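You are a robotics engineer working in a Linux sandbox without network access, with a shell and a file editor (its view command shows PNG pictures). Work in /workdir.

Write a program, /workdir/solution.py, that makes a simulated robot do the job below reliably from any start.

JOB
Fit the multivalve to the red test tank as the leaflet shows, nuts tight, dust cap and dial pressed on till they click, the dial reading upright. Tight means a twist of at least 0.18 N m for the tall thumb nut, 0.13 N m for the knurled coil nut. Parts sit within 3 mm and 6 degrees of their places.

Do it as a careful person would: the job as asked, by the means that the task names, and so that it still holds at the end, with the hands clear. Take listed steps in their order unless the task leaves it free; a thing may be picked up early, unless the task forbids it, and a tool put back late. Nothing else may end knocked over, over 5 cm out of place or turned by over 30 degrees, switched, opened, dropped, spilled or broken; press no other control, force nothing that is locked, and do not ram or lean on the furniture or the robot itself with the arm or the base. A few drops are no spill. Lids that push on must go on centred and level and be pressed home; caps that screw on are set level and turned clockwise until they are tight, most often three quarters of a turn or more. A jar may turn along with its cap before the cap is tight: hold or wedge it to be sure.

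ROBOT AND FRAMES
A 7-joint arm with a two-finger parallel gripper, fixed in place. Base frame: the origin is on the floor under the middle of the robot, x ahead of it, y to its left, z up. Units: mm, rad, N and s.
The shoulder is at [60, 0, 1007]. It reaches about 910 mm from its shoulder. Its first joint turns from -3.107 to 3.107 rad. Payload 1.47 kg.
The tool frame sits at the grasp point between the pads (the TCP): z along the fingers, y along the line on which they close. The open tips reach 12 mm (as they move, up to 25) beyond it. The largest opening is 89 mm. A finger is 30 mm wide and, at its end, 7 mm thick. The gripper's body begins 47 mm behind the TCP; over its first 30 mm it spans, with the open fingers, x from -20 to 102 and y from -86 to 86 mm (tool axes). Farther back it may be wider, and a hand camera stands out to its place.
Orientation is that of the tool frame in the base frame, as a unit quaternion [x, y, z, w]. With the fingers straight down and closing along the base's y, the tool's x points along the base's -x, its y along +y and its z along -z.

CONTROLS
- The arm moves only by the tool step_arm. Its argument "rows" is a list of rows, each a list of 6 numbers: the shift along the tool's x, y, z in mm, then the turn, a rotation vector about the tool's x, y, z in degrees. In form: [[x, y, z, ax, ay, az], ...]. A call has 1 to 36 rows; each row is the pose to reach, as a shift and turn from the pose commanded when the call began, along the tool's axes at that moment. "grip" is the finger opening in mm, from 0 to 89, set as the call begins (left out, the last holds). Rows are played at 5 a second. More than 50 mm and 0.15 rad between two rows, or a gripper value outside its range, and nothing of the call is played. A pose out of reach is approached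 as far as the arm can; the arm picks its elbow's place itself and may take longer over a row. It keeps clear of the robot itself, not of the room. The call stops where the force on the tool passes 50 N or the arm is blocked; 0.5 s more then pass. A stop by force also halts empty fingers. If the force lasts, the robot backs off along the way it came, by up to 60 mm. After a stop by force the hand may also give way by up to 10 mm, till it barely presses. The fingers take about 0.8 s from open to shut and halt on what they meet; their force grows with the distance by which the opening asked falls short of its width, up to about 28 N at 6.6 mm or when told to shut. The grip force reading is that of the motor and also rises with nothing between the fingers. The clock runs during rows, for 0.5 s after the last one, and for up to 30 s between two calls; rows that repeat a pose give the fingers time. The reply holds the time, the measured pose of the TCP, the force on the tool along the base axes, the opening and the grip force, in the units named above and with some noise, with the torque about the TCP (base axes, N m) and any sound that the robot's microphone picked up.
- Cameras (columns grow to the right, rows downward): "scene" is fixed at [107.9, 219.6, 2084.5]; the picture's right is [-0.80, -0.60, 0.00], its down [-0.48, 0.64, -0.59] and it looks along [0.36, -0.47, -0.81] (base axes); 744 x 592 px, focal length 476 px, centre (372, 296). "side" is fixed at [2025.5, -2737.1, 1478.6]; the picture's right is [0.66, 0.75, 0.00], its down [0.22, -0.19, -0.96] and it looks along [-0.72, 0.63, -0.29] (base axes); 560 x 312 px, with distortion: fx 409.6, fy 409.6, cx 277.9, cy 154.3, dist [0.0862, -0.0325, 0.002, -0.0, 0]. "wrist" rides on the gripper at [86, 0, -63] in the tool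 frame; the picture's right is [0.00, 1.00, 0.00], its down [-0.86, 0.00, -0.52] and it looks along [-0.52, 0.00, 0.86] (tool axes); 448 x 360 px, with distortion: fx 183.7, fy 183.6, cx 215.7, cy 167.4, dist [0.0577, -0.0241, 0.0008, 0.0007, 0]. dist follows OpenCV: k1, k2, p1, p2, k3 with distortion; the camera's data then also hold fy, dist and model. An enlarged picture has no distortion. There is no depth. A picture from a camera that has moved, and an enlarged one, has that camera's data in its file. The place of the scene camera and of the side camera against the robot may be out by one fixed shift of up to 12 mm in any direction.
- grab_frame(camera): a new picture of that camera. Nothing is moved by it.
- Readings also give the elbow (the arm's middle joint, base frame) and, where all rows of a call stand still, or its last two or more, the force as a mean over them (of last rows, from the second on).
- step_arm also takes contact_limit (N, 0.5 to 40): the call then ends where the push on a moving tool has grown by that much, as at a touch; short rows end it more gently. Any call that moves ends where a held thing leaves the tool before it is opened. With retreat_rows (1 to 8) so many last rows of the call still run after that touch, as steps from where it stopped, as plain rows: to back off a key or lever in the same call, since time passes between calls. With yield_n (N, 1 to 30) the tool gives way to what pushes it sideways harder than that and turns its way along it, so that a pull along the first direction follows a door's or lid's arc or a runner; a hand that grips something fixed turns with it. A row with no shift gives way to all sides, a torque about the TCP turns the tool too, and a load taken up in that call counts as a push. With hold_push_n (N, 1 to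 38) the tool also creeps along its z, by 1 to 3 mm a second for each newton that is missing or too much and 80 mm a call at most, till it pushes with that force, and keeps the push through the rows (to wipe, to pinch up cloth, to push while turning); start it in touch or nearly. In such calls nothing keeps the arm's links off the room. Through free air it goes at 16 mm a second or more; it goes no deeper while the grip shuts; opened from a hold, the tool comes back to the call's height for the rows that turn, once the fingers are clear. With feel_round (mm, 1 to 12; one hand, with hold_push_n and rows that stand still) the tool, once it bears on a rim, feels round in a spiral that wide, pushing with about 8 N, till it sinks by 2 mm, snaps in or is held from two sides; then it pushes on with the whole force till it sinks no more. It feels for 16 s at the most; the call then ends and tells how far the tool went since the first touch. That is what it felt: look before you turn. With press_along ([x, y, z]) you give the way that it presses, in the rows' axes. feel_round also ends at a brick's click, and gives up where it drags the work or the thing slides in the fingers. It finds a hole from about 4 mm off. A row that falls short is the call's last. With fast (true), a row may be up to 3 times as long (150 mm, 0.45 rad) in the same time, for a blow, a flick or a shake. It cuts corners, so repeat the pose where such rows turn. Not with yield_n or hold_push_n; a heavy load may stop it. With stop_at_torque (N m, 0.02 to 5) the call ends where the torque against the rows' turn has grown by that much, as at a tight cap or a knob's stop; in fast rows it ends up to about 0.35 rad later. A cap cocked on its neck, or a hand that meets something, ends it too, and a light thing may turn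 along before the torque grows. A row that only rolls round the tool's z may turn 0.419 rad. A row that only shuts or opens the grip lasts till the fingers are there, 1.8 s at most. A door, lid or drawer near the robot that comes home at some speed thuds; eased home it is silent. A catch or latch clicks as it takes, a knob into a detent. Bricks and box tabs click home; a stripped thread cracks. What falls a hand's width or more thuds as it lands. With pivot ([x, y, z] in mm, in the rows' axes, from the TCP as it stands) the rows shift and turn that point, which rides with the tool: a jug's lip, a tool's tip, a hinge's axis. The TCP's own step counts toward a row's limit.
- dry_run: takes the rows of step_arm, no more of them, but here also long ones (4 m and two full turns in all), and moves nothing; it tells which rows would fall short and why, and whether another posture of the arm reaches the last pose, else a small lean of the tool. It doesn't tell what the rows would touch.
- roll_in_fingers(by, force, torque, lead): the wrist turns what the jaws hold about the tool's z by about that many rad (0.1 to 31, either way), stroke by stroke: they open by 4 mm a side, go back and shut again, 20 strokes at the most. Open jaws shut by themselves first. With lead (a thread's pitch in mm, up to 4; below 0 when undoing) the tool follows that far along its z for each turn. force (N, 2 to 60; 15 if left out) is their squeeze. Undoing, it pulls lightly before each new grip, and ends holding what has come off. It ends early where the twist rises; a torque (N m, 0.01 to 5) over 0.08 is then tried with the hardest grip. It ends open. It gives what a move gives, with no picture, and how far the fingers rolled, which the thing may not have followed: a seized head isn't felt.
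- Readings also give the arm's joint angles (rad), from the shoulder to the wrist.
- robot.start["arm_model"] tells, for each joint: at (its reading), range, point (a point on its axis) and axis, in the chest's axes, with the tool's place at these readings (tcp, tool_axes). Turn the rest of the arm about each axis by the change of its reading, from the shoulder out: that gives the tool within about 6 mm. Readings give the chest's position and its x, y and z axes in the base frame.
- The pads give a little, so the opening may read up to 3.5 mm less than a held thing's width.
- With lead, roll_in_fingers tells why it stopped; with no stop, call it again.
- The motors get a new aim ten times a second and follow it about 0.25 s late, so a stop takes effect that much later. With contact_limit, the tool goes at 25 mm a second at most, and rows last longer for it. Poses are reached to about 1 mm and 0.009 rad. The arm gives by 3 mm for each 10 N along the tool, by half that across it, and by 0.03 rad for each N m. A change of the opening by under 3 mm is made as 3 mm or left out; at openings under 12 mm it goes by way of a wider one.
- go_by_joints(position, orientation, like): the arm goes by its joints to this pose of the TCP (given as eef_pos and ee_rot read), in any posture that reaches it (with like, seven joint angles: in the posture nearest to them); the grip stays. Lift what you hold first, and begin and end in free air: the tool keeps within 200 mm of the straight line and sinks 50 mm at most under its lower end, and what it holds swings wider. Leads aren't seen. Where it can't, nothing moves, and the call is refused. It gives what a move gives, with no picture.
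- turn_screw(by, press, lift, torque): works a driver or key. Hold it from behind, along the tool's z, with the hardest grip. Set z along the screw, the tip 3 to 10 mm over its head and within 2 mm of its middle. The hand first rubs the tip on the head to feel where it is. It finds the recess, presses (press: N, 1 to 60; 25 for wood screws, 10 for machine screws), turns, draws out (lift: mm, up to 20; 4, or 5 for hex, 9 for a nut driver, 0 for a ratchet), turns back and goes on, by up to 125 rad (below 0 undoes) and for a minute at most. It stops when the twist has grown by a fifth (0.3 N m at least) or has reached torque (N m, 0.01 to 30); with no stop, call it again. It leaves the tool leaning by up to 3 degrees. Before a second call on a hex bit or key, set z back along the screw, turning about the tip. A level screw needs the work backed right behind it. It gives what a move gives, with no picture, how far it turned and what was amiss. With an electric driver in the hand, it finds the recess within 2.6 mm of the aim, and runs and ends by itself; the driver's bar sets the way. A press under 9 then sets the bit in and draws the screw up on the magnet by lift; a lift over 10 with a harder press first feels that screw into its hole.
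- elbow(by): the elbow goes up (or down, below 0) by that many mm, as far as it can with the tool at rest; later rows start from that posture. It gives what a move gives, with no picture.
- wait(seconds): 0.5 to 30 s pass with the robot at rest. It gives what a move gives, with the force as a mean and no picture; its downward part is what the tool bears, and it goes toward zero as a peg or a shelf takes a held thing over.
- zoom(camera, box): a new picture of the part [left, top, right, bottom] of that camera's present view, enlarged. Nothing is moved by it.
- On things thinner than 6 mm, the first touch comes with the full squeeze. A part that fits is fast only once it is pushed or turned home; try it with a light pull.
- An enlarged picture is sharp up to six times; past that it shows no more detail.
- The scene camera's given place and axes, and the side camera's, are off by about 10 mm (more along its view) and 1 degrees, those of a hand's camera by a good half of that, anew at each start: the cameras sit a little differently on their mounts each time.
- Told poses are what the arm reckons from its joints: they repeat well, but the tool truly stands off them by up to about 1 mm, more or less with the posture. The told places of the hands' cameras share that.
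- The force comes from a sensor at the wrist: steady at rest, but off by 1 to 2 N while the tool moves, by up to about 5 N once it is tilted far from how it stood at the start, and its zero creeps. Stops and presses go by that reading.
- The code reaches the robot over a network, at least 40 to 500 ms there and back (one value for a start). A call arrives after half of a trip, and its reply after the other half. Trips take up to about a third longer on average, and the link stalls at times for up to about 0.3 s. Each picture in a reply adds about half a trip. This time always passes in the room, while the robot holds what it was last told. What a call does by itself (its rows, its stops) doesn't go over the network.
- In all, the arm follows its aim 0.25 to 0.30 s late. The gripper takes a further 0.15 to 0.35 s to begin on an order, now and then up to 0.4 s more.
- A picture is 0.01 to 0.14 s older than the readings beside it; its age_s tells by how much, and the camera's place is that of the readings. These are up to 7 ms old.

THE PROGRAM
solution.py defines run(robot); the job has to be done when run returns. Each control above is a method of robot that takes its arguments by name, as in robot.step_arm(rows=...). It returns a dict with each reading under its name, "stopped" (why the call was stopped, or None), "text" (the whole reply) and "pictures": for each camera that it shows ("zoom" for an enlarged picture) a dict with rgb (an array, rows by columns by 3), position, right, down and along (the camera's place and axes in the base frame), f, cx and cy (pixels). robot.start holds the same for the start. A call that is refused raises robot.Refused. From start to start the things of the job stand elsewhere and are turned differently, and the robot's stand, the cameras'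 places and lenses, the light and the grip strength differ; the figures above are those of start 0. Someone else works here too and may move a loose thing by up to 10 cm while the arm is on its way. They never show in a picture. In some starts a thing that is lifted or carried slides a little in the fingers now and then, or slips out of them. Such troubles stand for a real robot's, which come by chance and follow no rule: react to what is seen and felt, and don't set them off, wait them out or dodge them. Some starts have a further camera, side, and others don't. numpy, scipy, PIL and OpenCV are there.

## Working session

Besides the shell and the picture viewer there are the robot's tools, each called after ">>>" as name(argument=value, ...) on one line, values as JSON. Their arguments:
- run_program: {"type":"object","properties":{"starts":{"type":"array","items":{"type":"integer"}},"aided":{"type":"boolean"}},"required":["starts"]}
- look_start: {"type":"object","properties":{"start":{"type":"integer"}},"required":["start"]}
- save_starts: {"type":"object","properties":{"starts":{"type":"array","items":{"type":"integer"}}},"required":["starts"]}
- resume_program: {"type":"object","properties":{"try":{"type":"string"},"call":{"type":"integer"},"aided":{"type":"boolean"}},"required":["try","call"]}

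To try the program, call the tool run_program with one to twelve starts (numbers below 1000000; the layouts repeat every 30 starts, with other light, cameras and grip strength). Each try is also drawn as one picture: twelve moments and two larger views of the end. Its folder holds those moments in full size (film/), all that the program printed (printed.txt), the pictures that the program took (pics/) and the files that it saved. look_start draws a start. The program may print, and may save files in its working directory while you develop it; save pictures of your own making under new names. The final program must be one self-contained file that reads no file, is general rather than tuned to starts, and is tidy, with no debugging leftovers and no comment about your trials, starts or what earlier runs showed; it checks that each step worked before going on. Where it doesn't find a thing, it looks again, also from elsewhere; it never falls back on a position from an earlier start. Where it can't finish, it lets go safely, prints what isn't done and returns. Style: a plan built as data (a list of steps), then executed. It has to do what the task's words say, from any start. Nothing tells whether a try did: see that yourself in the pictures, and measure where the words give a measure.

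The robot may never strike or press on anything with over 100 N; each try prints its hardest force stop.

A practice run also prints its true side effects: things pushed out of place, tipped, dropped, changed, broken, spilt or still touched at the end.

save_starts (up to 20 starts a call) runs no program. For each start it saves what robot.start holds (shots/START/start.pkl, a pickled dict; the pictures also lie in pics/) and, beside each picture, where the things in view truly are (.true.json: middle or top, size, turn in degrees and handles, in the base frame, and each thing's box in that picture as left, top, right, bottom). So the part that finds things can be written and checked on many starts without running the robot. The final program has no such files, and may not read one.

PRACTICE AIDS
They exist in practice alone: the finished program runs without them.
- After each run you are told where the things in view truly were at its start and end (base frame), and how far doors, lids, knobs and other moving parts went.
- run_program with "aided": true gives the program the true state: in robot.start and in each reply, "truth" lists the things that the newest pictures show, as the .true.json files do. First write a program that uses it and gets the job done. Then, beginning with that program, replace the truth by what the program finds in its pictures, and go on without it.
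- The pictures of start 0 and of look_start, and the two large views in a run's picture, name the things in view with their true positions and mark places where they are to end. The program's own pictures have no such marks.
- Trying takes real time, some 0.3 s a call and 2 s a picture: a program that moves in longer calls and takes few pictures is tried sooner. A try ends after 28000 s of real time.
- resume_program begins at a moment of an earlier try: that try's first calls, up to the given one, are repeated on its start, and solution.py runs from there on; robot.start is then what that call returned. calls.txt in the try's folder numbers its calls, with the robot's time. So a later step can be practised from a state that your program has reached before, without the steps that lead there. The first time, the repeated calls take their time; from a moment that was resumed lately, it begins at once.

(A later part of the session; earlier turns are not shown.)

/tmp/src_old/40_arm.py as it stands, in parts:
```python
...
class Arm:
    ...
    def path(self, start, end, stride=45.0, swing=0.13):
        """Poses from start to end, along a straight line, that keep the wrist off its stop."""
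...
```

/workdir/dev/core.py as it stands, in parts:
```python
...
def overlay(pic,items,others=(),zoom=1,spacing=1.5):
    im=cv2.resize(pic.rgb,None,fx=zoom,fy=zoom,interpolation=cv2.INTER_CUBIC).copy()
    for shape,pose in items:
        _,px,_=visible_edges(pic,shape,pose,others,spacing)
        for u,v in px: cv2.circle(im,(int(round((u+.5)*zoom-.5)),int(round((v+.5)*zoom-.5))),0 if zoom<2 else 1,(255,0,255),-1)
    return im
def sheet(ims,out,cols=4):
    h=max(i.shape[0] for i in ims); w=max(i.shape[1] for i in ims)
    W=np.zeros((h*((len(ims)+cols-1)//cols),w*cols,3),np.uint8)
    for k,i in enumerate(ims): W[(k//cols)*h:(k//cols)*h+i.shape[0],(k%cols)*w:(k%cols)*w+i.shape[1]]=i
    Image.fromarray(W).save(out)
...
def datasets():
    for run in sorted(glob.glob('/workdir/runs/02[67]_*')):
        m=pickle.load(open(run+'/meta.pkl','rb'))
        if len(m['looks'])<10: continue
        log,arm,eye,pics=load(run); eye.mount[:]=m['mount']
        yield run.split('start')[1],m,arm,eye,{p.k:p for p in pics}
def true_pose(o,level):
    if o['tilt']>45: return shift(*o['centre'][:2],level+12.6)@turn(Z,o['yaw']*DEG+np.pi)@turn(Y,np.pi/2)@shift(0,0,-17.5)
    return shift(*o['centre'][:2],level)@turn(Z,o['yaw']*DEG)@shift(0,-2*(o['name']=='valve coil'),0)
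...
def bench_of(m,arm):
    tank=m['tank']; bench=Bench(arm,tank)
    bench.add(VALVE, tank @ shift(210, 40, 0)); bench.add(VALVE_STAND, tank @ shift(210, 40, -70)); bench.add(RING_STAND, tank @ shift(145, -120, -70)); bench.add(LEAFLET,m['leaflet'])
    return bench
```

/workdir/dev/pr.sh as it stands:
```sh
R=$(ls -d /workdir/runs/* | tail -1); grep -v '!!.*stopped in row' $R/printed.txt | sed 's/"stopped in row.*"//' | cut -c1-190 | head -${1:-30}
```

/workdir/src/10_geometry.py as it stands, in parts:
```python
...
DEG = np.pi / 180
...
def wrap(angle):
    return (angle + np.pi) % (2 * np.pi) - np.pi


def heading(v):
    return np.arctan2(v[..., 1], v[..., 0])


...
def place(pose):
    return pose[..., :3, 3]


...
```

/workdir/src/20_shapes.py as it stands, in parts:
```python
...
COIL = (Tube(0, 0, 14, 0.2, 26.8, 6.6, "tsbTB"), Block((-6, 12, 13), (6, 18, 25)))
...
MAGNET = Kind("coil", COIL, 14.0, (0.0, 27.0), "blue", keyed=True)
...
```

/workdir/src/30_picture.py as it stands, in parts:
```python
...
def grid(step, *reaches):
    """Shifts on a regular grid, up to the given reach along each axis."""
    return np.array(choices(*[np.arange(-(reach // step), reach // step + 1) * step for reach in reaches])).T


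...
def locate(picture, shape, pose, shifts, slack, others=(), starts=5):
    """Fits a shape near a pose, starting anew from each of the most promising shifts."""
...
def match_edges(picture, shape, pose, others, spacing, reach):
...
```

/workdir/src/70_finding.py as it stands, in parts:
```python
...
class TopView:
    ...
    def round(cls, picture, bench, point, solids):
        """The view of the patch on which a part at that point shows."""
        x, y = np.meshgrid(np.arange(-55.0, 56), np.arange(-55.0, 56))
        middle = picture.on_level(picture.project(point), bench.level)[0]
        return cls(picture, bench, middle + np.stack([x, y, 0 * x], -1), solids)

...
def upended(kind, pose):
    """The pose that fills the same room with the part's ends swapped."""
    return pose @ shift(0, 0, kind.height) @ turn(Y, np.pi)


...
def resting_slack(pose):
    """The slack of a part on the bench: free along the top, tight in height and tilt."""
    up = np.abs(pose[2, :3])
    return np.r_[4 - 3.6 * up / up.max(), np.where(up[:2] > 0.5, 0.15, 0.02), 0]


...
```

```bash
cd /workdir && cat > /tmp/v.py <<'E'
import sys; sys.path.insert(0,'/workdir/dev')
from core import *
ims=[]
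for s,m,arm,eye,P in datasets():
    bench=bench_of(m,arm)
    for l in m['looks']:
        if l[0] not in('slant',) or l[2]['name']!='valve coil' or s=='2': continue
        o=l[2]; p=P[l[1]]; tp=true_pose(o,bench.level)
        f=locate(p,COIL[:1],tp,grid(.75,4,4,0),resting_slack(tp))
        res=[]
        for q in (f.pose,upended(MAGNET,f.pose)):
            sup=match_edges(p,COIL[1:],q,[(COIL[:1],q)],1.0,0.8).support; res.append((round(float(sup.mean()),2) if len(sup) else 0,len(sup)))
        print(s,round(wrap(heading(p.eye-place(tp))-heading(tp[:3,1]))/DEG),res)
        ims.append(overlay(p,[(COIL,f.pose)],zoom=1))
sheet(ims,'/tmp/a.png',5)
E
python3 /tmp/v.py
```

```text
9 -23 [(0.79, 66), (0.31, 66)]
1 71 [(0.66, 65), (0.34, 65)]
10 123 [(0.44, 38), (0.29, 28)]
17 160 [(0.32, 28), (0, 0)]
18 -13 [(0.76, 66), (0.26, 66)]
3 -45 [(0.71, 66), (0.27, 66)]
5 -34 [(0.54, 66), (0.3, 66)]
7 -145 [(0.45, 34), (0.81, 14)]
8 -115 [(0.71, 40), (0.2, 32)]
```

View /tmp/a.png

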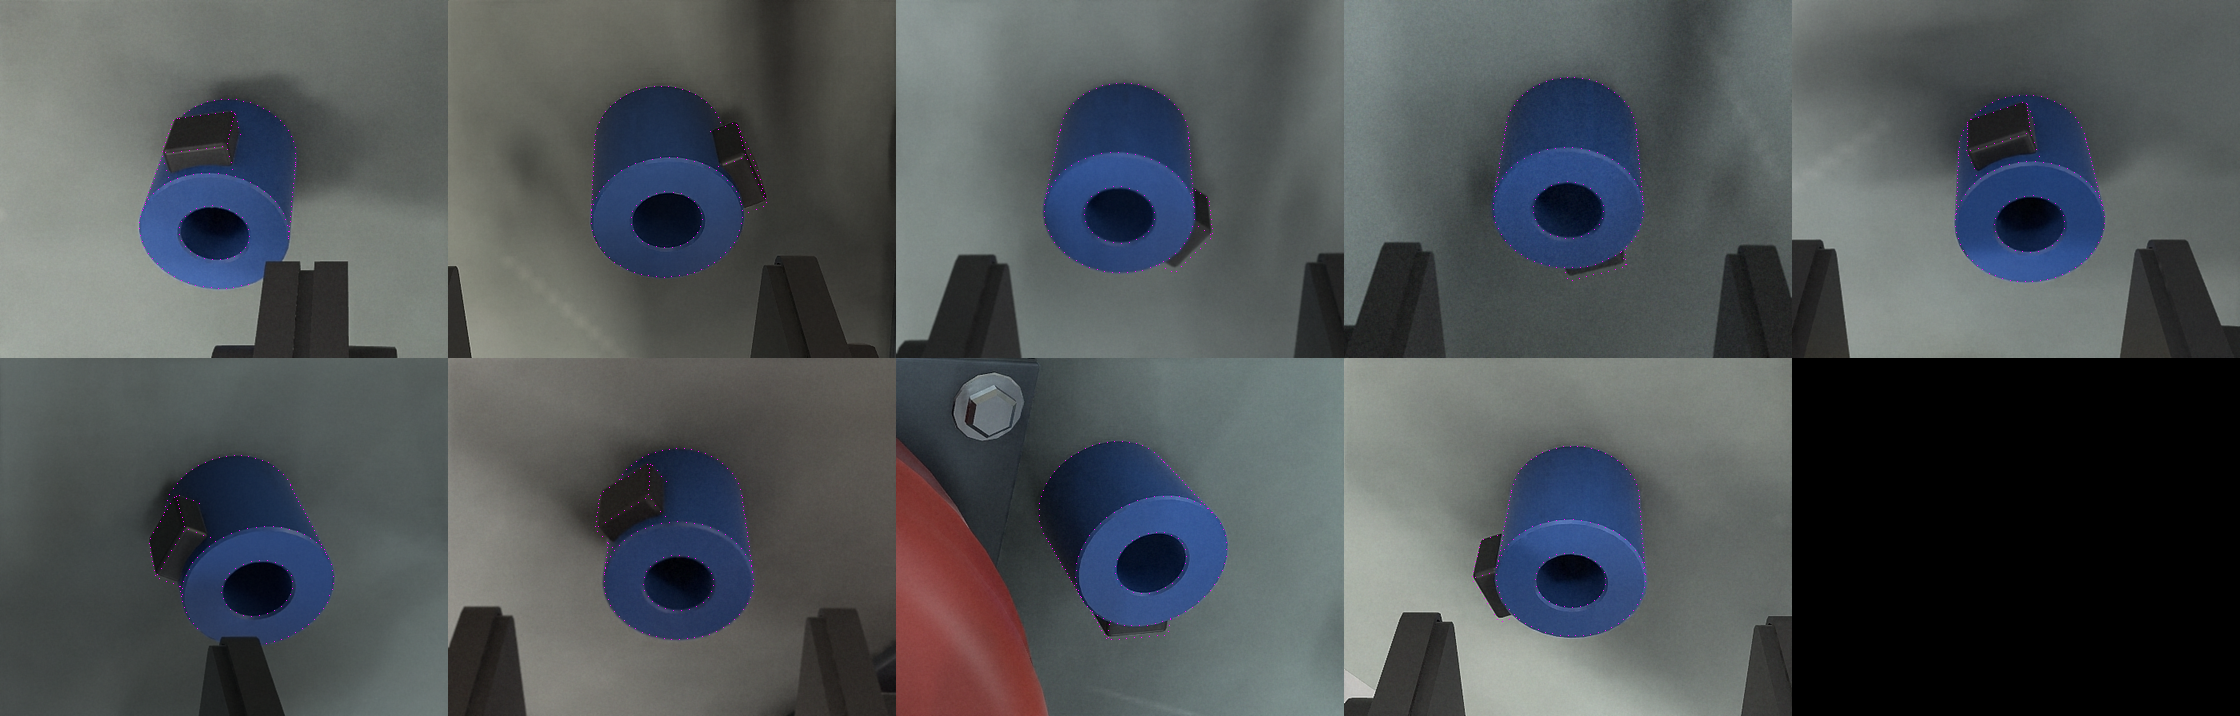

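```bash
cd /workdir && for r in 020 021 022 023 024 025; do echo == $r; grep -v '!!.*stopped in row' runs/${r}*/printed.txt | sed 's/"stopped in row.*"//; s/.the force on the tool changed[^t]*t \([0-9]\)/ t \1/; s/ T \[.*\] w/ w/' | cut -c1-170 | grep -v '^  push [0-9]* cmd.*None$' | tail -22; done | cut -c1-170
```

```text
== 020
   !! 102 roll_in_fingers ['fingers rolled: 8.186', 'strokes: 5', 'stopped: the twist at the wrist rose to the torque asked for']
rolled t 287.6 p [778.5, -11.6, 852.0] F [ 0.17 -0.24  0.09] w 37.5 0.1
the twist at the wrist rose to the torque asked for [0.059, 1.056, -0.192, 0.78, 0.19, 1.271, 1.604]
   nut [778.0, -14.0, 838.0] 69.0 [821.0, 856.0]
grip t 289.1 p [778.5, -11.6, 852.0] F [ 0.37 -0.34  0.09] w 24.8 27.8
twist 0  t 290.4 p [778.6, -11.4, 852.1] F [ 4.7  -0.51  0.13] w 24.8 27.6
twist 1  t 291.6 p [778.7, -11.1, 852.1] F [ 4.94 -0.4   0.13] w 24.8 27.9
twist 2  t 292.8 p [779.1, -10.7, 852.1] F [5.16 0.46 0.28] w 25.1 28.4
twist 3  t 294.0 p [779.2, -10.7, 852.1] F [6.23 0.47 0.01] w 25.1 27.5
twist 4  t 295.2 p [779.3, -10.8, 852.1] F [5.01 0.47 0.16] w 25.1 27.7
twist 5  t 296.4 p [779.4, -10.6, 852.1] F [ 8.39 -0.03  0.03] w 25.1 28.6
   nut [778.0, -14.0, 838.0] 69.0 [821.0, 856.0]
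end t 298.7 p [779.4, -10.6, 852.1] F [ 0.36 -0.33 -0.02] w 36.7 0.1
== 021
   !! 113 step_arm ['out of reach, approached as far as the arm can: row 2 (row 2: the arm is stretched; short by 14.0 mm and 0.035 rad)']
Traceback (most recent call last):
  File "solution.py", line 845, in run
    arm.go(shift(Z * 50) @ arm.aim @ turn(Y * 8 * DEG))
    ~~~~~~^^^^^^^^^^^^^^^^^^^^^^^^^^^^^^^^^^^^^^^^^^^^^
  File "solution.py", line 624, in go
    raise Setback(f"the arm did not get through: {stop}")
<run_path>.Setback: the arm did not get through: fell short
== 022
dust cap [ 0.69  0.46 -0.05  0.    0.    0.  ] 0.76
gripped t 307.1 p [451.7, 63.2, 768.3] F [-0.48 -0.08 -0.08] w 21.3 27.6
in hand [-0.47  0.23 -0.21 -0.65  0.63 -0.  ] 0.65
goal [725.08   8.44 860.86]
press  t 316.4 p [725.4, 8.2, 862.1] F [-0.8  0.   0.7] w 21.3 27.9
pushed 6 t 317.9 p [725.9, 8.4, 861.9] F [-3.24  0.02  5.27] w 21.3 28.0
pushed 12 t 319.3 p [725.9, 8.4, 861.8] F [-6.97  0.01 10.86] w 21.3 28.0
pushed 18 t 320.7 p [725.8, 8.4, 861.8] F [-10.38   0.04  16.48] w 21.3 27.7
    dust cap [725.0, 6.0, 841.0] -84.0 0 [833.0, 849.0]
Traceback (most recent call last):
  File "solution.py", line 870, in run
    arm.grip(width + 8, 2); arm.go(shift(Z * 40) @ goal); eye.close(apply(valve, seat) + Z * 10, 35); report(name)
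                            ~~~~~~^^^^^^^^^^^^^^^^^^^^^^
  File "solution.py", line 624, in go
    raise Setback(f"the arm did not get through: {stop}")
<run_path>.Setback: the arm did not get through: fell short
== 023
  back [-0.4  0.1  0. ] F [ 1.17 -0.11  0.65]
    dust cap [724.0, 6.0, 841.0] -84.0 0 [833.0, 849.0]
    dust cap [724.0, 6.0, 841.0] -84.0 0 [833.0, 849.0]
top [724.58   7.33 873.85]
press  t 327.8 p [724.8, 7.1, 874.9] F [-0.4 -0.4  0.6] w 0.0 21.8
   !! 139 step_arm ['heard: snap']
  back [-0.7  0.2 -1.3] F [ 0.36 -0.25  1.35]
    dust cap [725.0, 6.0, 840.0] -84.0 0 [832.0, 848.0]
level dial [ 0.57 -0.69 -0.05  0.    0.    0.  ] 0.8
gripped t 352.2 p [645.8, 151.1, 769.3] F [-0.4  -0.22  0.02] w 36.7 28.1
in hand [-0.49  0.43  0.24  0.39 -1.16  0.  ] 0.9
goal [716.48  47.88 865.22]
press  t 361.1 p [717.0, 47.4, 869.1] F [-0.1 -0.8 -0.2] w 36.7 28.4
  back [-1.5  1.2  1.3] F [ 0.17 -0.09  0.62]
    level dial [714.0, 49.0, 849.0] -45.0 2 [840.0, 858.0]
    level dial [716.0, 48.0, 845.0] -53.0 0 [837.0, 853.0]
top [716.35  48.77 877.65]
press  t 371.9 p [716.0, 48.9, 878.8] F [-0.6 -0.3  0.5] w 0.0 20.7
   !! 169 step_arm ['heard: snap']
  back [-0.7 -0.5 -1. ] F [ 0.48 -0.08  1.37]
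    level dial [716.0, 47.0, 844.0] -53.0 0 [836.0, 852.0]
end t 385.9 p [716.3, 49.1, 907.7] F [-0.61 -0.22 -0.18] w 50.0 0.0
== 024
   !! 163 step_arm ['heard: snap']
pushed t 380.2 p [716.4, 48.6, 877.6] F [-6.67 -1.02 22.83] w 0.0 22.5
eased t 382.8 p [711.6, 47.8, 877.9] F [ 1.68 -0.47  6.16] w 0.0 19.9
up t 384.0 p [715.8, 49.7, 906.7] F [-0.6 -0.2 -0.2] w 0.0 19.3
[-1.05 -0.25  0.96 -0.09 -0.21  0.15]
    level dial [716.0, 47.0, 844.0] -46.0 0 [836.0, 852.0]
valve coil [ 0.19 -2.3   0.06  0.    0.    0.  ] 0.81
gripped t 395.8 p [577.0, 217.5, 779.6] F [-0.51 -0.06  0.03] w 32.1 28.1
in hand [ 0.02 -1.07  0.34 -0.91 -0.68  0.  ] 0.82
goal [756.29  35.28 866.99]
press  t 405.8 p [756.7, 34.3, 881.4] F [ 0.  -1.2 -1.3] w 32.1 27.6
felt t 414.6 p [756.6, 34.2, 867.4] F [-0.31 -1.73  3.84] w 32.1 27.4
eased t 416.2 p [756.6, 34.1, 867.4] F [-0.6  -0.62 -0.01] w 32.1 27.4
    valve coil [756.0, 34.0, 841.0] -46.0 0 [828.0, 855.0]
    valve coil [756.0, 34.0, 841.0] -46.0 0 [828.0, 855.0]
knurled coil nut [-0.81  0.75  0.01  0.    0.    0.  ] 0.78
gripped t 425.9 p [577.7, 6.8, 769.1] F [-0.62 -0.16 -0.01] w 22.7 28.0
in hand [ 0.55 -1.18  0.16 -0.07 -0.59 -0.  ] 0.82
goal [756.38  32.75 883.74]
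press  t 432.7 p [755.7, 32.4, 889.9] F [-0.6 -0.2  0.4] w 22.4 27.9
    knurled coil nut [755.0, 32.0, 868.0] -160.0 0 [860.0, 875.0]
end t 432.7 p [755.7, 32.4, 889.9] F [-0.6 -0.2  0.4] w 22.4 27.9
== 025
   !! 201 roll_in_fingers ['fingers rolled: 18.675', 'strokes: 7']
rolled t 514.7 p [755.5, 33.1, 886.8] F [-0.56 -0.32 -0.25] w 34.3 0.1
[0.26, 0.951, -0.438, 0.911, 0.351, 1.318, 2.843]
    knurled coil nut [755.0, 32.0, 865.0] -153.0 0 [858.0, 873.0]
    valve coil [756.0, 34.0, 841.0] -46.0 0 [828.0, 855.0]
   !! 203 roll_in_fingers ['fingers rolled: 15.533', 'strokes: 6']
rolled t 576.4 p [756.1, 33.3, 882.0] F [-1.04 -0.26  0.45] w 34.3 0.1
[0.25, 0.955, -0.414, 0.913, 0.335, 1.309, 2.686]
    knurled coil nut [755.0, 32.0, 863.0] 35.0 0 [855.0, 870.0]
    valve coil [756.0, 34.0, 841.0] -46.0 0 [828.0, 855.0]
   !! 205 roll_in_fingers ['fingers rolled: 0.524', 'strokes: 2', 'stopped: the twist at the wrist rose to the torque asked for']
rolled t 598.4 p [756.5, 33.6, 882.1] F [-0.22 -0.15  0.13] w 34.3 0.0
[-0.026, 0.927, 0.159, 0.915, -0.141, 1.288, -0.698]
    knurled coil nut [755.0, 32.0, 862.0] 1.0 0 [855.0, 870.0]
    valve coil [756.0, 34.0, 841.0] -46.0 0 [828.0, 855.0]
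grip t 600.1 p [756.6, 33.6, 882.1] F [ 0.01 -0.18  0.25] w 22.4 28.2
twist 0  t 601.4 p [756.6, 33.6, 882.1] F [ 1.3  -0.39  0.24] w 22.4 28.2
twist 1  t 602.6 p [756.7, 33.6, 882.1] F [ 1.37 -0.4   0.69] w 22.4 28.2
twist 2  t 603.8 p [756.8, 33.6, 882.1] F [ 0.91 -0.27  0.65] w 22.4 27.8
    knurled coil nut [755.0, 32.0, 862.0] -3.0 0 [855.0, 870.0]
    valve coil [756.0, 34.0, 841.0] -46.0 0 [828.0, 855.0]
end t 605.2 p [756.6, 33.5, 882.0] F [-0.03 -0.36  0.22] w 33.5 0.0
```

```bash
cd /workdir && ls src dev && wc -l src/* && cat src/10_geometry.py src/20_shapes.py
```

```text
dev:
base.py
boot.py
build.py
core.py
geom.py
geom14.pkl
geom14b.pkl
geom2.py
lib.py
mont.py
ov.py
pr.sh
rec.py
show.py
t1.py
t2.py
t3.py
t4.py
t5.py
t6.py
x1.py
x10.py
x2.py
x3.py
x4.py
x5.py
x6.py
x7.py
x8.py
x9.py
y1.py

src:
10_geometry.py
20_shapes.py
30_picture.py
40_arm.py
50_eye.py
60_bench.py
70_finding.py
75_scout.py
  249 src/10_geometry.py
  121 src/20_shapes.py
  246 src/30_picture.py
  170 src/40_arm.py
  136 src/50_eye.py
  118 src/60_bench.py
  183 src/70_finding.py
   46 src/75_scout.py
 1269 total
"""Fits the multivalve to the red test tank in the order of the leaflet.

The wrist camera is calibrated on the tank, and every part is located by fitting the
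edges of its shape to enlarged pictures. Lengths are in mm, poses are 4 x 4 matrices.
"""
from dataclasses import dataclass
from functools import lru_cache

import cv2
import numpy as np
from scipy import ndimage
from scipy.spatial.transform import Rotation

X, Y, Z = np.eye(3)
DEG = np.pi / 180


# ---------------------------------------------------------------- poses
# Most of these helpers also take stacks of vectors and poses.

def length(v):
    return np.linalg.norm(v, axis=-1)


def unit(v):
    return v / (length(v)[..., None] + 1e-12)


def dot(a, b):
    return (a * b).sum(-1)


def wrap(angle):
    return (angle + np.pi) % (2 * np.pi) - np.pi


def heading(v):
    return np.arctan2(v[..., 1], v[..., 0])


def between(a, b):
    return np.arccos(np.clip(dot(unit(a), unit(b)), -1, 1))


def circle(count):
    return np.arange(count) * 2 * np.pi / count


def choices(*values):
    """All combinations of the values, as one flat array for each of the lists."""
    return [column.ravel() for column in np.meshgrid(*values, indexing="ij")]


def shift(x, y=None, z=None):
    vector = np.asarray(x, float) if y is None else np.stack(np.broadcast_arrays(x, y, z), -1)
    pose = np.zeros(vector.shape[:-1] + (4, 4)) + np.eye(4)
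    pose[..., :3, 3] = vector
    return pose


def turn(vector, angle=None):
    """A turn by a rotation vector, or about a direction by an angle."""
    vector = np.asarray(vector if angle is None else vector * np.asarray(angle)[..., None], float)
    pose = shift(np.zeros_like(vector))
    pose[..., :3, :3] = Rotation.from_rotvec(vector.reshape(-1, 3)).as_matrix().reshape(vector.shape + (3,))
    return pose


def turn_of(pose):
    return Rotation.from_matrix(pose[..., :3, :3]).as_rotvec()


def turn_between(a, b):
    """The rotation vector of the shortest turn from direction a to direction b."""
    return unit(np.cross(a, b)) * between(a, b)[..., None]


def inverse(pose):
    return np.linalg.inv(pose)


def place(pose):
    return pose[..., :3, 3]


def axis(pose):
    return pose[..., :3, 2]


def yaw_of(pose):
    return heading(pose[..., :3, 0])


def apply(pose, points):
    points = np.asarray(points, float)
    offset = place(pose)[..., None, :] if pose.ndim > 2 and points.ndim > 1 else place(pose)
    return points @ np.swapaxes(pose[..., :3, :3], -1, -2) + offset


def put_at(pose, point):
    return shift(point - place(pose)) @ pose


def raised(pose, by):
    return shift(0, 0, by) @ pose


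def swung(pose, vector, pivot):
    """The pose after a turn about a point, both given in the base frame."""
    return shift(pivot) @ turn(vector) @ shift(-pivot) @ pose


def nudged(pose, change):
    """The pose after a shift and a turn, both given along its own axes."""
    return pose @ put_at(turn(change[3:6]), change[:3])


def gap(start, end):
    """The shift and the turn from one pose to another, along the axes of the first."""
    step = inverse(start) @ end
    return np.concatenate([place(step), turn_of(step)], -1)


def pointing_down(yaw):
    """A tool pose with the fingers straight down and the camera towards yaw."""
    return turn(Z, yaw) @ turn(X, np.pi)


# ---------------------------------------------------------------- solids

@dataclass(frozen=True)
class Tube:
    """An upright cylinder. edges: t top rim, b bottom rim, s sides, T and B the bore's rims."""
    x: float
    y: float
    radius: float
    low: float
    high: float
    bore: float = 0.0
    edges: str = "tsb"

    def distance(self, points):
        rho = np.hypot(points[..., 0] - self.x, points[..., 1] - self.y)
        across = np.maximum(rho - self.radius, self.bore - rho) if self.bore else rho - self.radius
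        along = np.maximum(self.low - points[..., 2], points[..., 2] - self.high)
        outside = np.hypot(np.maximum(across, 0), np.maximum(along, 0))
        return outside + np.minimum(np.maximum(across, along), 0)

    def blocks(self, eye, rays, grow):
        ox, oy = eye[0] - self.x, eye[1] - self.y
        a = rays[:, 0] ** 2 + rays[:, 1] ** 2 + 1e-9
        middle = -(ox * rays[:, 0] + oy * rays[:, 1]) / a

        def half_chord(radius):
            return np.sqrt(np.maximum(middle ** 2 - (ox * ox + oy * oy - radius ** 2) / a, 0))

        ends = (np.array([[self.low - grow], [self.high + grow]]) - eye[2]) / (rays[:, 2] + 1e-9)
        half = half_chord(self.radius + grow)
        enter = np.maximum(np.maximum(ends.min(0), middle - half), 0)
        leave = np.minimum(np.minimum(ends.max(0), middle + half), 1)
        hit = enter < leave
        if self.bore:
            half = half_chord(self.bore - grow)
            hit &= (enter < middle - half) | (leave > middle + half)
        return hit

    def outline(self, eye, spacing):
        pieces = []
        for code, radius, z in (("t", self.radius, self.high), ("b", self.radius, self.low),
                                ("T", self.bore, self.high), ("B", self.bore, self.low)):
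            if code in self.edges:
                count = int(np.clip(2 * np.pi * radius / spacing, 12, 120))
                angles = circle(count)
                cos, sin = np.cos(angles), np.sin(angles)
                pieces.append(np.c_[self.x + radius * cos, self.y + radius * sin,
                                    np.full(count, z), -sin, cos, np.zeros(count)])
        away = np.hypot(eye[0] - self.x, eye[1] - self.y)
        if "s" in self.edges and away > 1.3 * self.radius:
            for side in (-1, 1):
                angle = np.arctan2(eye[1] - self.y, eye[0] - self.x) + side * np.arccos(self.radius / away)
                x, y = self.x + self.radius * np.cos(angle), self.y + self.radius * np.sin(angle)
                pieces.append(segment((x, y, self.low), (x, y, self.high), spacing))
        return pieces

    def hull(self):
        angles, heights = choices(circle(24), (self.low, self.high))
        return np.c_[self.x + self.radius * np.cos(angles), self.y + self.radius * np.sin(angles), heights]


@dataclass(frozen=True)
class Block:
    """A box between two corners. edges names the axes along which its edges show."""
    low: tuple
    high: tuple
    edges: str = "xyz"

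    def distance(self, points):
        gap = np.maximum(np.array(self.low) - points, points - np.array(self.high))
        return np.linalg.norm(np.maximum(gap, 0), axis=-1) + np.minimum(gap.max(-1), 0)

    def blocks(self, eye, rays, grow):
        a = (np.array(self.low) - grow - eye) / (rays + 1e-9)
        b = (np.array(self.high) + grow - eye) / (rays + 1e-9)
        return np.maximum(np.minimum(a, b).max(1), 0) < np.minimum(np.maximum(a, b).min(1), 1)

    def outline(self, eye, spacing):
        corners = self.hull()
        return [segment(corners[i], corners[i | bit], spacing)
                for name, bit in zip("xyz", (4, 2, 1)) if name in self.edges
                for i in range(8) if not i & bit]

    def hull(self):
        return np.array(choices(*zip(self.low, self.high)), float).T


def segment(a, b, spacing):
    """Points along a line, each followed by the line's direction."""
    a, b = np.asarray(a, float), np.asarray(b, float)
    count = int(np.clip(length(b - a) / spacing, 1, 60))
    steps = (np.arange(count)[:, None] + 0.5) / count
    return np.c_[a + (b - a) * steps, np.tile(unit(b - a), (count, 1))]


@lru_cache(maxsize=256)
def hull_of(shape):
    return np.vstack([solid.hull() for solid in shape])


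def middle_of(shape, pose):
    hull = hull_of(shape)
    return apply(pose, (hull.min(0) + hull.max(0)) / 2)


def distance_to(shape, pose, points):
    local = apply(inverse(pose), points)
    return np.min([solid.distance(local) for solid in shape], axis=0)


def hidden_by(shape, pose, eye, points, grow):
    """Which points are hidden from the eye by the shape, taken larger by grow."""
    back = inverse(pose)
    eye = apply(back, eye)
    rays = apply(back, points) - eye
    hidden = np.zeros(len(rays), bool)
    for solid in shape:
        hidden |= solid.blocks(eye, rays, grow)
    return hidden


# ---------------------------------------------------------------- the things of the job
# The tank's frame lies on its flange: x along the studs, y away from the label, z up.
# A part's frame lies on its axis at its underside; the valve's lies on top of its flange.

TANK_HEIGHT = 70.0
TANK_RADIUS = 85.0
STUDS = (-62.7, 70.3)
VALVE_SEAT = 11.0
DIAL_BOSS = (-17.5, 0.0)
FILLER = (17.8, -23.2)
COIL_POST = (20.8, 17.2)

TANK = (Tube(0, 0, 40.1, -8, 0, edges="t"),
        Tube(0, 0, 20.3, 0, 2.5, 17.9, "T"),
        *(Tube(x, 0, 9.9, -18, 4.8, edges="t") for x in STUDS),
        *(Tube(x, 0, 2.6, 5, 18, edges="") for x in STUDS),
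        Tube(0, 0, TANK_RADIUS, -66, -17, edges=""),
        Tube(0, 0, 76, -17, -10, edges=""),
        Block((-81, -81, -70), (81, 81, -66), ""),
        *(Tube(x, y, 7.5, -66, -60, edges="") for x in (-71, 71) for y in (-71, 71)))

VALVE = (Tube(0, 0, 39.9, -5.8, 0),
         *(Tube(x, 0, 11.3, -5.8, 0, 3.3, "tsbT") for x in STUDS),
         Block((-55, -9, -5.8), (-39, 9, 0), "x"),
         Block((39, -9, -5.8), (63, 9, 0), "x"),
         Tube(*DIAL_BOSS, 16.1, 0, 14.8, edges="ts"),
         Tube(*DIAL_BOSS, 13.6, 14.8, 20.4, edges="t"),
         Tube(*FILLER, 9.7, 0, 11, edges=""),
         Tube(*FILLER, 7.0, 11, 20.5, 4.0, "sT"),
         Tube(*COIL_POST, 8.7, 0, 6.5, edges=""),
         Tube(*COIL_POST, 6.0, 6.5, 32.8, edges="ts"),
         Tube(*COIL_POST, 2.5, 32.8, 40, edges=""),
         Tube(0, 0, 16, -62, -5.8, edges=""))
VALVE_STAND = (Tube(0, 0, 24.5, 0, 64, edges=""), Block((-41, -33, 0), (41, 33, 9), ""))

RING = (Tube(0, 0, 28, 0.4, 4.6, 21.4, "tsbTB"),)
RING_STAND = (Block((-33, -7, 4), (33, 7, 11)), Block((-35, -14, 0), (35, 14, 4)))

THUMB_NUT = (Tube(0, 0, 10.9, 0.2, 3.0, 3.2, "tsbB"),
             Tube(0, 0, 7.1, 3.0, 22.2, edges="sb"),
             Tube(0, 0, 12.8, 22.2, 34.8, 3.0, "tsbT"))
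DUST_CAP = (Tube(0, 0, 10.9, 0, 10, 8.0, "sbB"), Tube(0, 0, 10.9, 10, 15.8, edges="ts"))
DIAL = (Tube(0, 0, 18.5, 0, 6.5, 14.3, "sbB"), Tube(0, 0, 18.5, 6.5, 15.3, edges="s"),
        Tube(0, 0, 16.8, 15.3, 16.2, edges="t"))
COIL = (Tube(0, 0, 14, 0.2, 26.8, 6.6, "tsbTB"), Block((-6, 12, 13), (6, 18, 25)))
COIL_NUT = (Tube(0, 0, 11.2, 0.2, 14.8, 3.0, "tsbT"),)

# The leaflet's frame lies at the middle of its foot, leaning back with the board.
LEAFLET_LEAN = turn(-X * 33 * DEG)
LEAFLET = (Block((-218, -3, -8), (218, 110, 320)),)


@dataclass(frozen=True, eq=False)
class Kind:
    """A kind of part: band holds the heights between which the fingers take it across its radius."""
    name: str
    shape: tuple
    radius: float
    band: tuple
    colour: str
    count: int = 1
    keyed: bool = False

    @property
    def height(self):
        return self.band[1]


SEAL = Kind("seal ring", RING, 28.0, (0.0, 5.0), "green")
BODY = Kind("multivalve", VALVE, 39.9, (-5.8, 0.0), "yellow", keyed=True)
NUT = Kind("thumb nut", THUMB_NUT, 12.6, (22.0, 35.0), "grey", count=2)
CAP = Kind("dust cap", DUST_CAP, 10.9, (0.0, 15.8), "yellow")
GAUGE = Kind("dial", DIAL, 18.5, (0.0, 16.2), "grey", keyed=True)
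MAGNET = Kind("coil", COIL, 14.0, (0.0, 27.0), "blue", keyed=True)
KNOB = Kind("coil nut", COIL_NUT, 11.3, (0.0, 15.0), "grey")
SMALL_KINDS = (SEAL, NUT, CAP, GAUGE, MAGNET, KNOB)


def tip_reach(opening):
    """How far the fingertips stand beyond the TCP."""
    return float(np.sqrt(55.0 ** 2 - ((opening - 18) / 2) ** 2) - 30)


@lru_cache(maxsize=64)
def hand_in_view(opening):
    """The fingers and the gripper's body, as far as the wrist camera sees them."""
    tip, half = tip_reach(opening), opening / 2
    solids = [Block((-24, -54, -150), (24, 54, -46))]
    for side in (-1, 1):
        for x, inner, outer, low, high in ((16, 0, 7, tip - 42, tip), (8, 7, 14, tip - 55, tip - 8),
                                           (15, -4, 43, -75, tip - 42)):
            ys = sorted((side * (half + inner), side * (half + outer)))
            solids.append(Block((-x, ys[0], low), (x, ys[1], high)))
    return tuple(solids)


def skin(low, high, spacing, room=0.0):
    """Points all over a box, each followed by the room that it needs."""
    points = np.array(choices(*[np.linspace(a, b, int(np.ceil((b - a) / spacing)) + 1)
                                for a, b in zip(low, high)])).T
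    points = points[((points == low) | (points == high)).any(1)]
    return np.c_[points, np.full(len(points), room)]


@lru_cache(maxsize=64)
def hand_points(opening):
    """The hand with its camera in the tool's frame, as points with the room that they need."""
    tip, half = tip_reach(opening), opening / 2
    finger = np.vstack([skin((-15, half, tip - 16), (15, half + 7, tip), 4.3),
                        skin((-15, half + 7, tip - 42), (15, half + 7, tip - 22), 7.5),
                        skin((-8, half + 14, tip - 36), (8, half + 14, tip - 8), 8),
                        *(skin((-15, half + out, tip - back), (15, half + out, tip - back), 10, 1)
                          for out, back in ((0, 42), (10, 42), (20, 40), (31, 49), (42, 58), (42, 72), (42, 85)))])
    return np.vstack([finger, finger * (1, -1, 1, 1),
                      skin((-20, -50, -75), (20, 50, -49), 14, 4),
                      skin((-33, -48, -145), (33, 48, -80), 24, 8),
                      skin((-53, -28, -113), (-53, 28, -77), 14, 4),
                      skin((34, -22, -83), (100, 22, -49), 15, 4),
                      [(0, 0, z, 48) for z in (-160, -200, -240)]])
```

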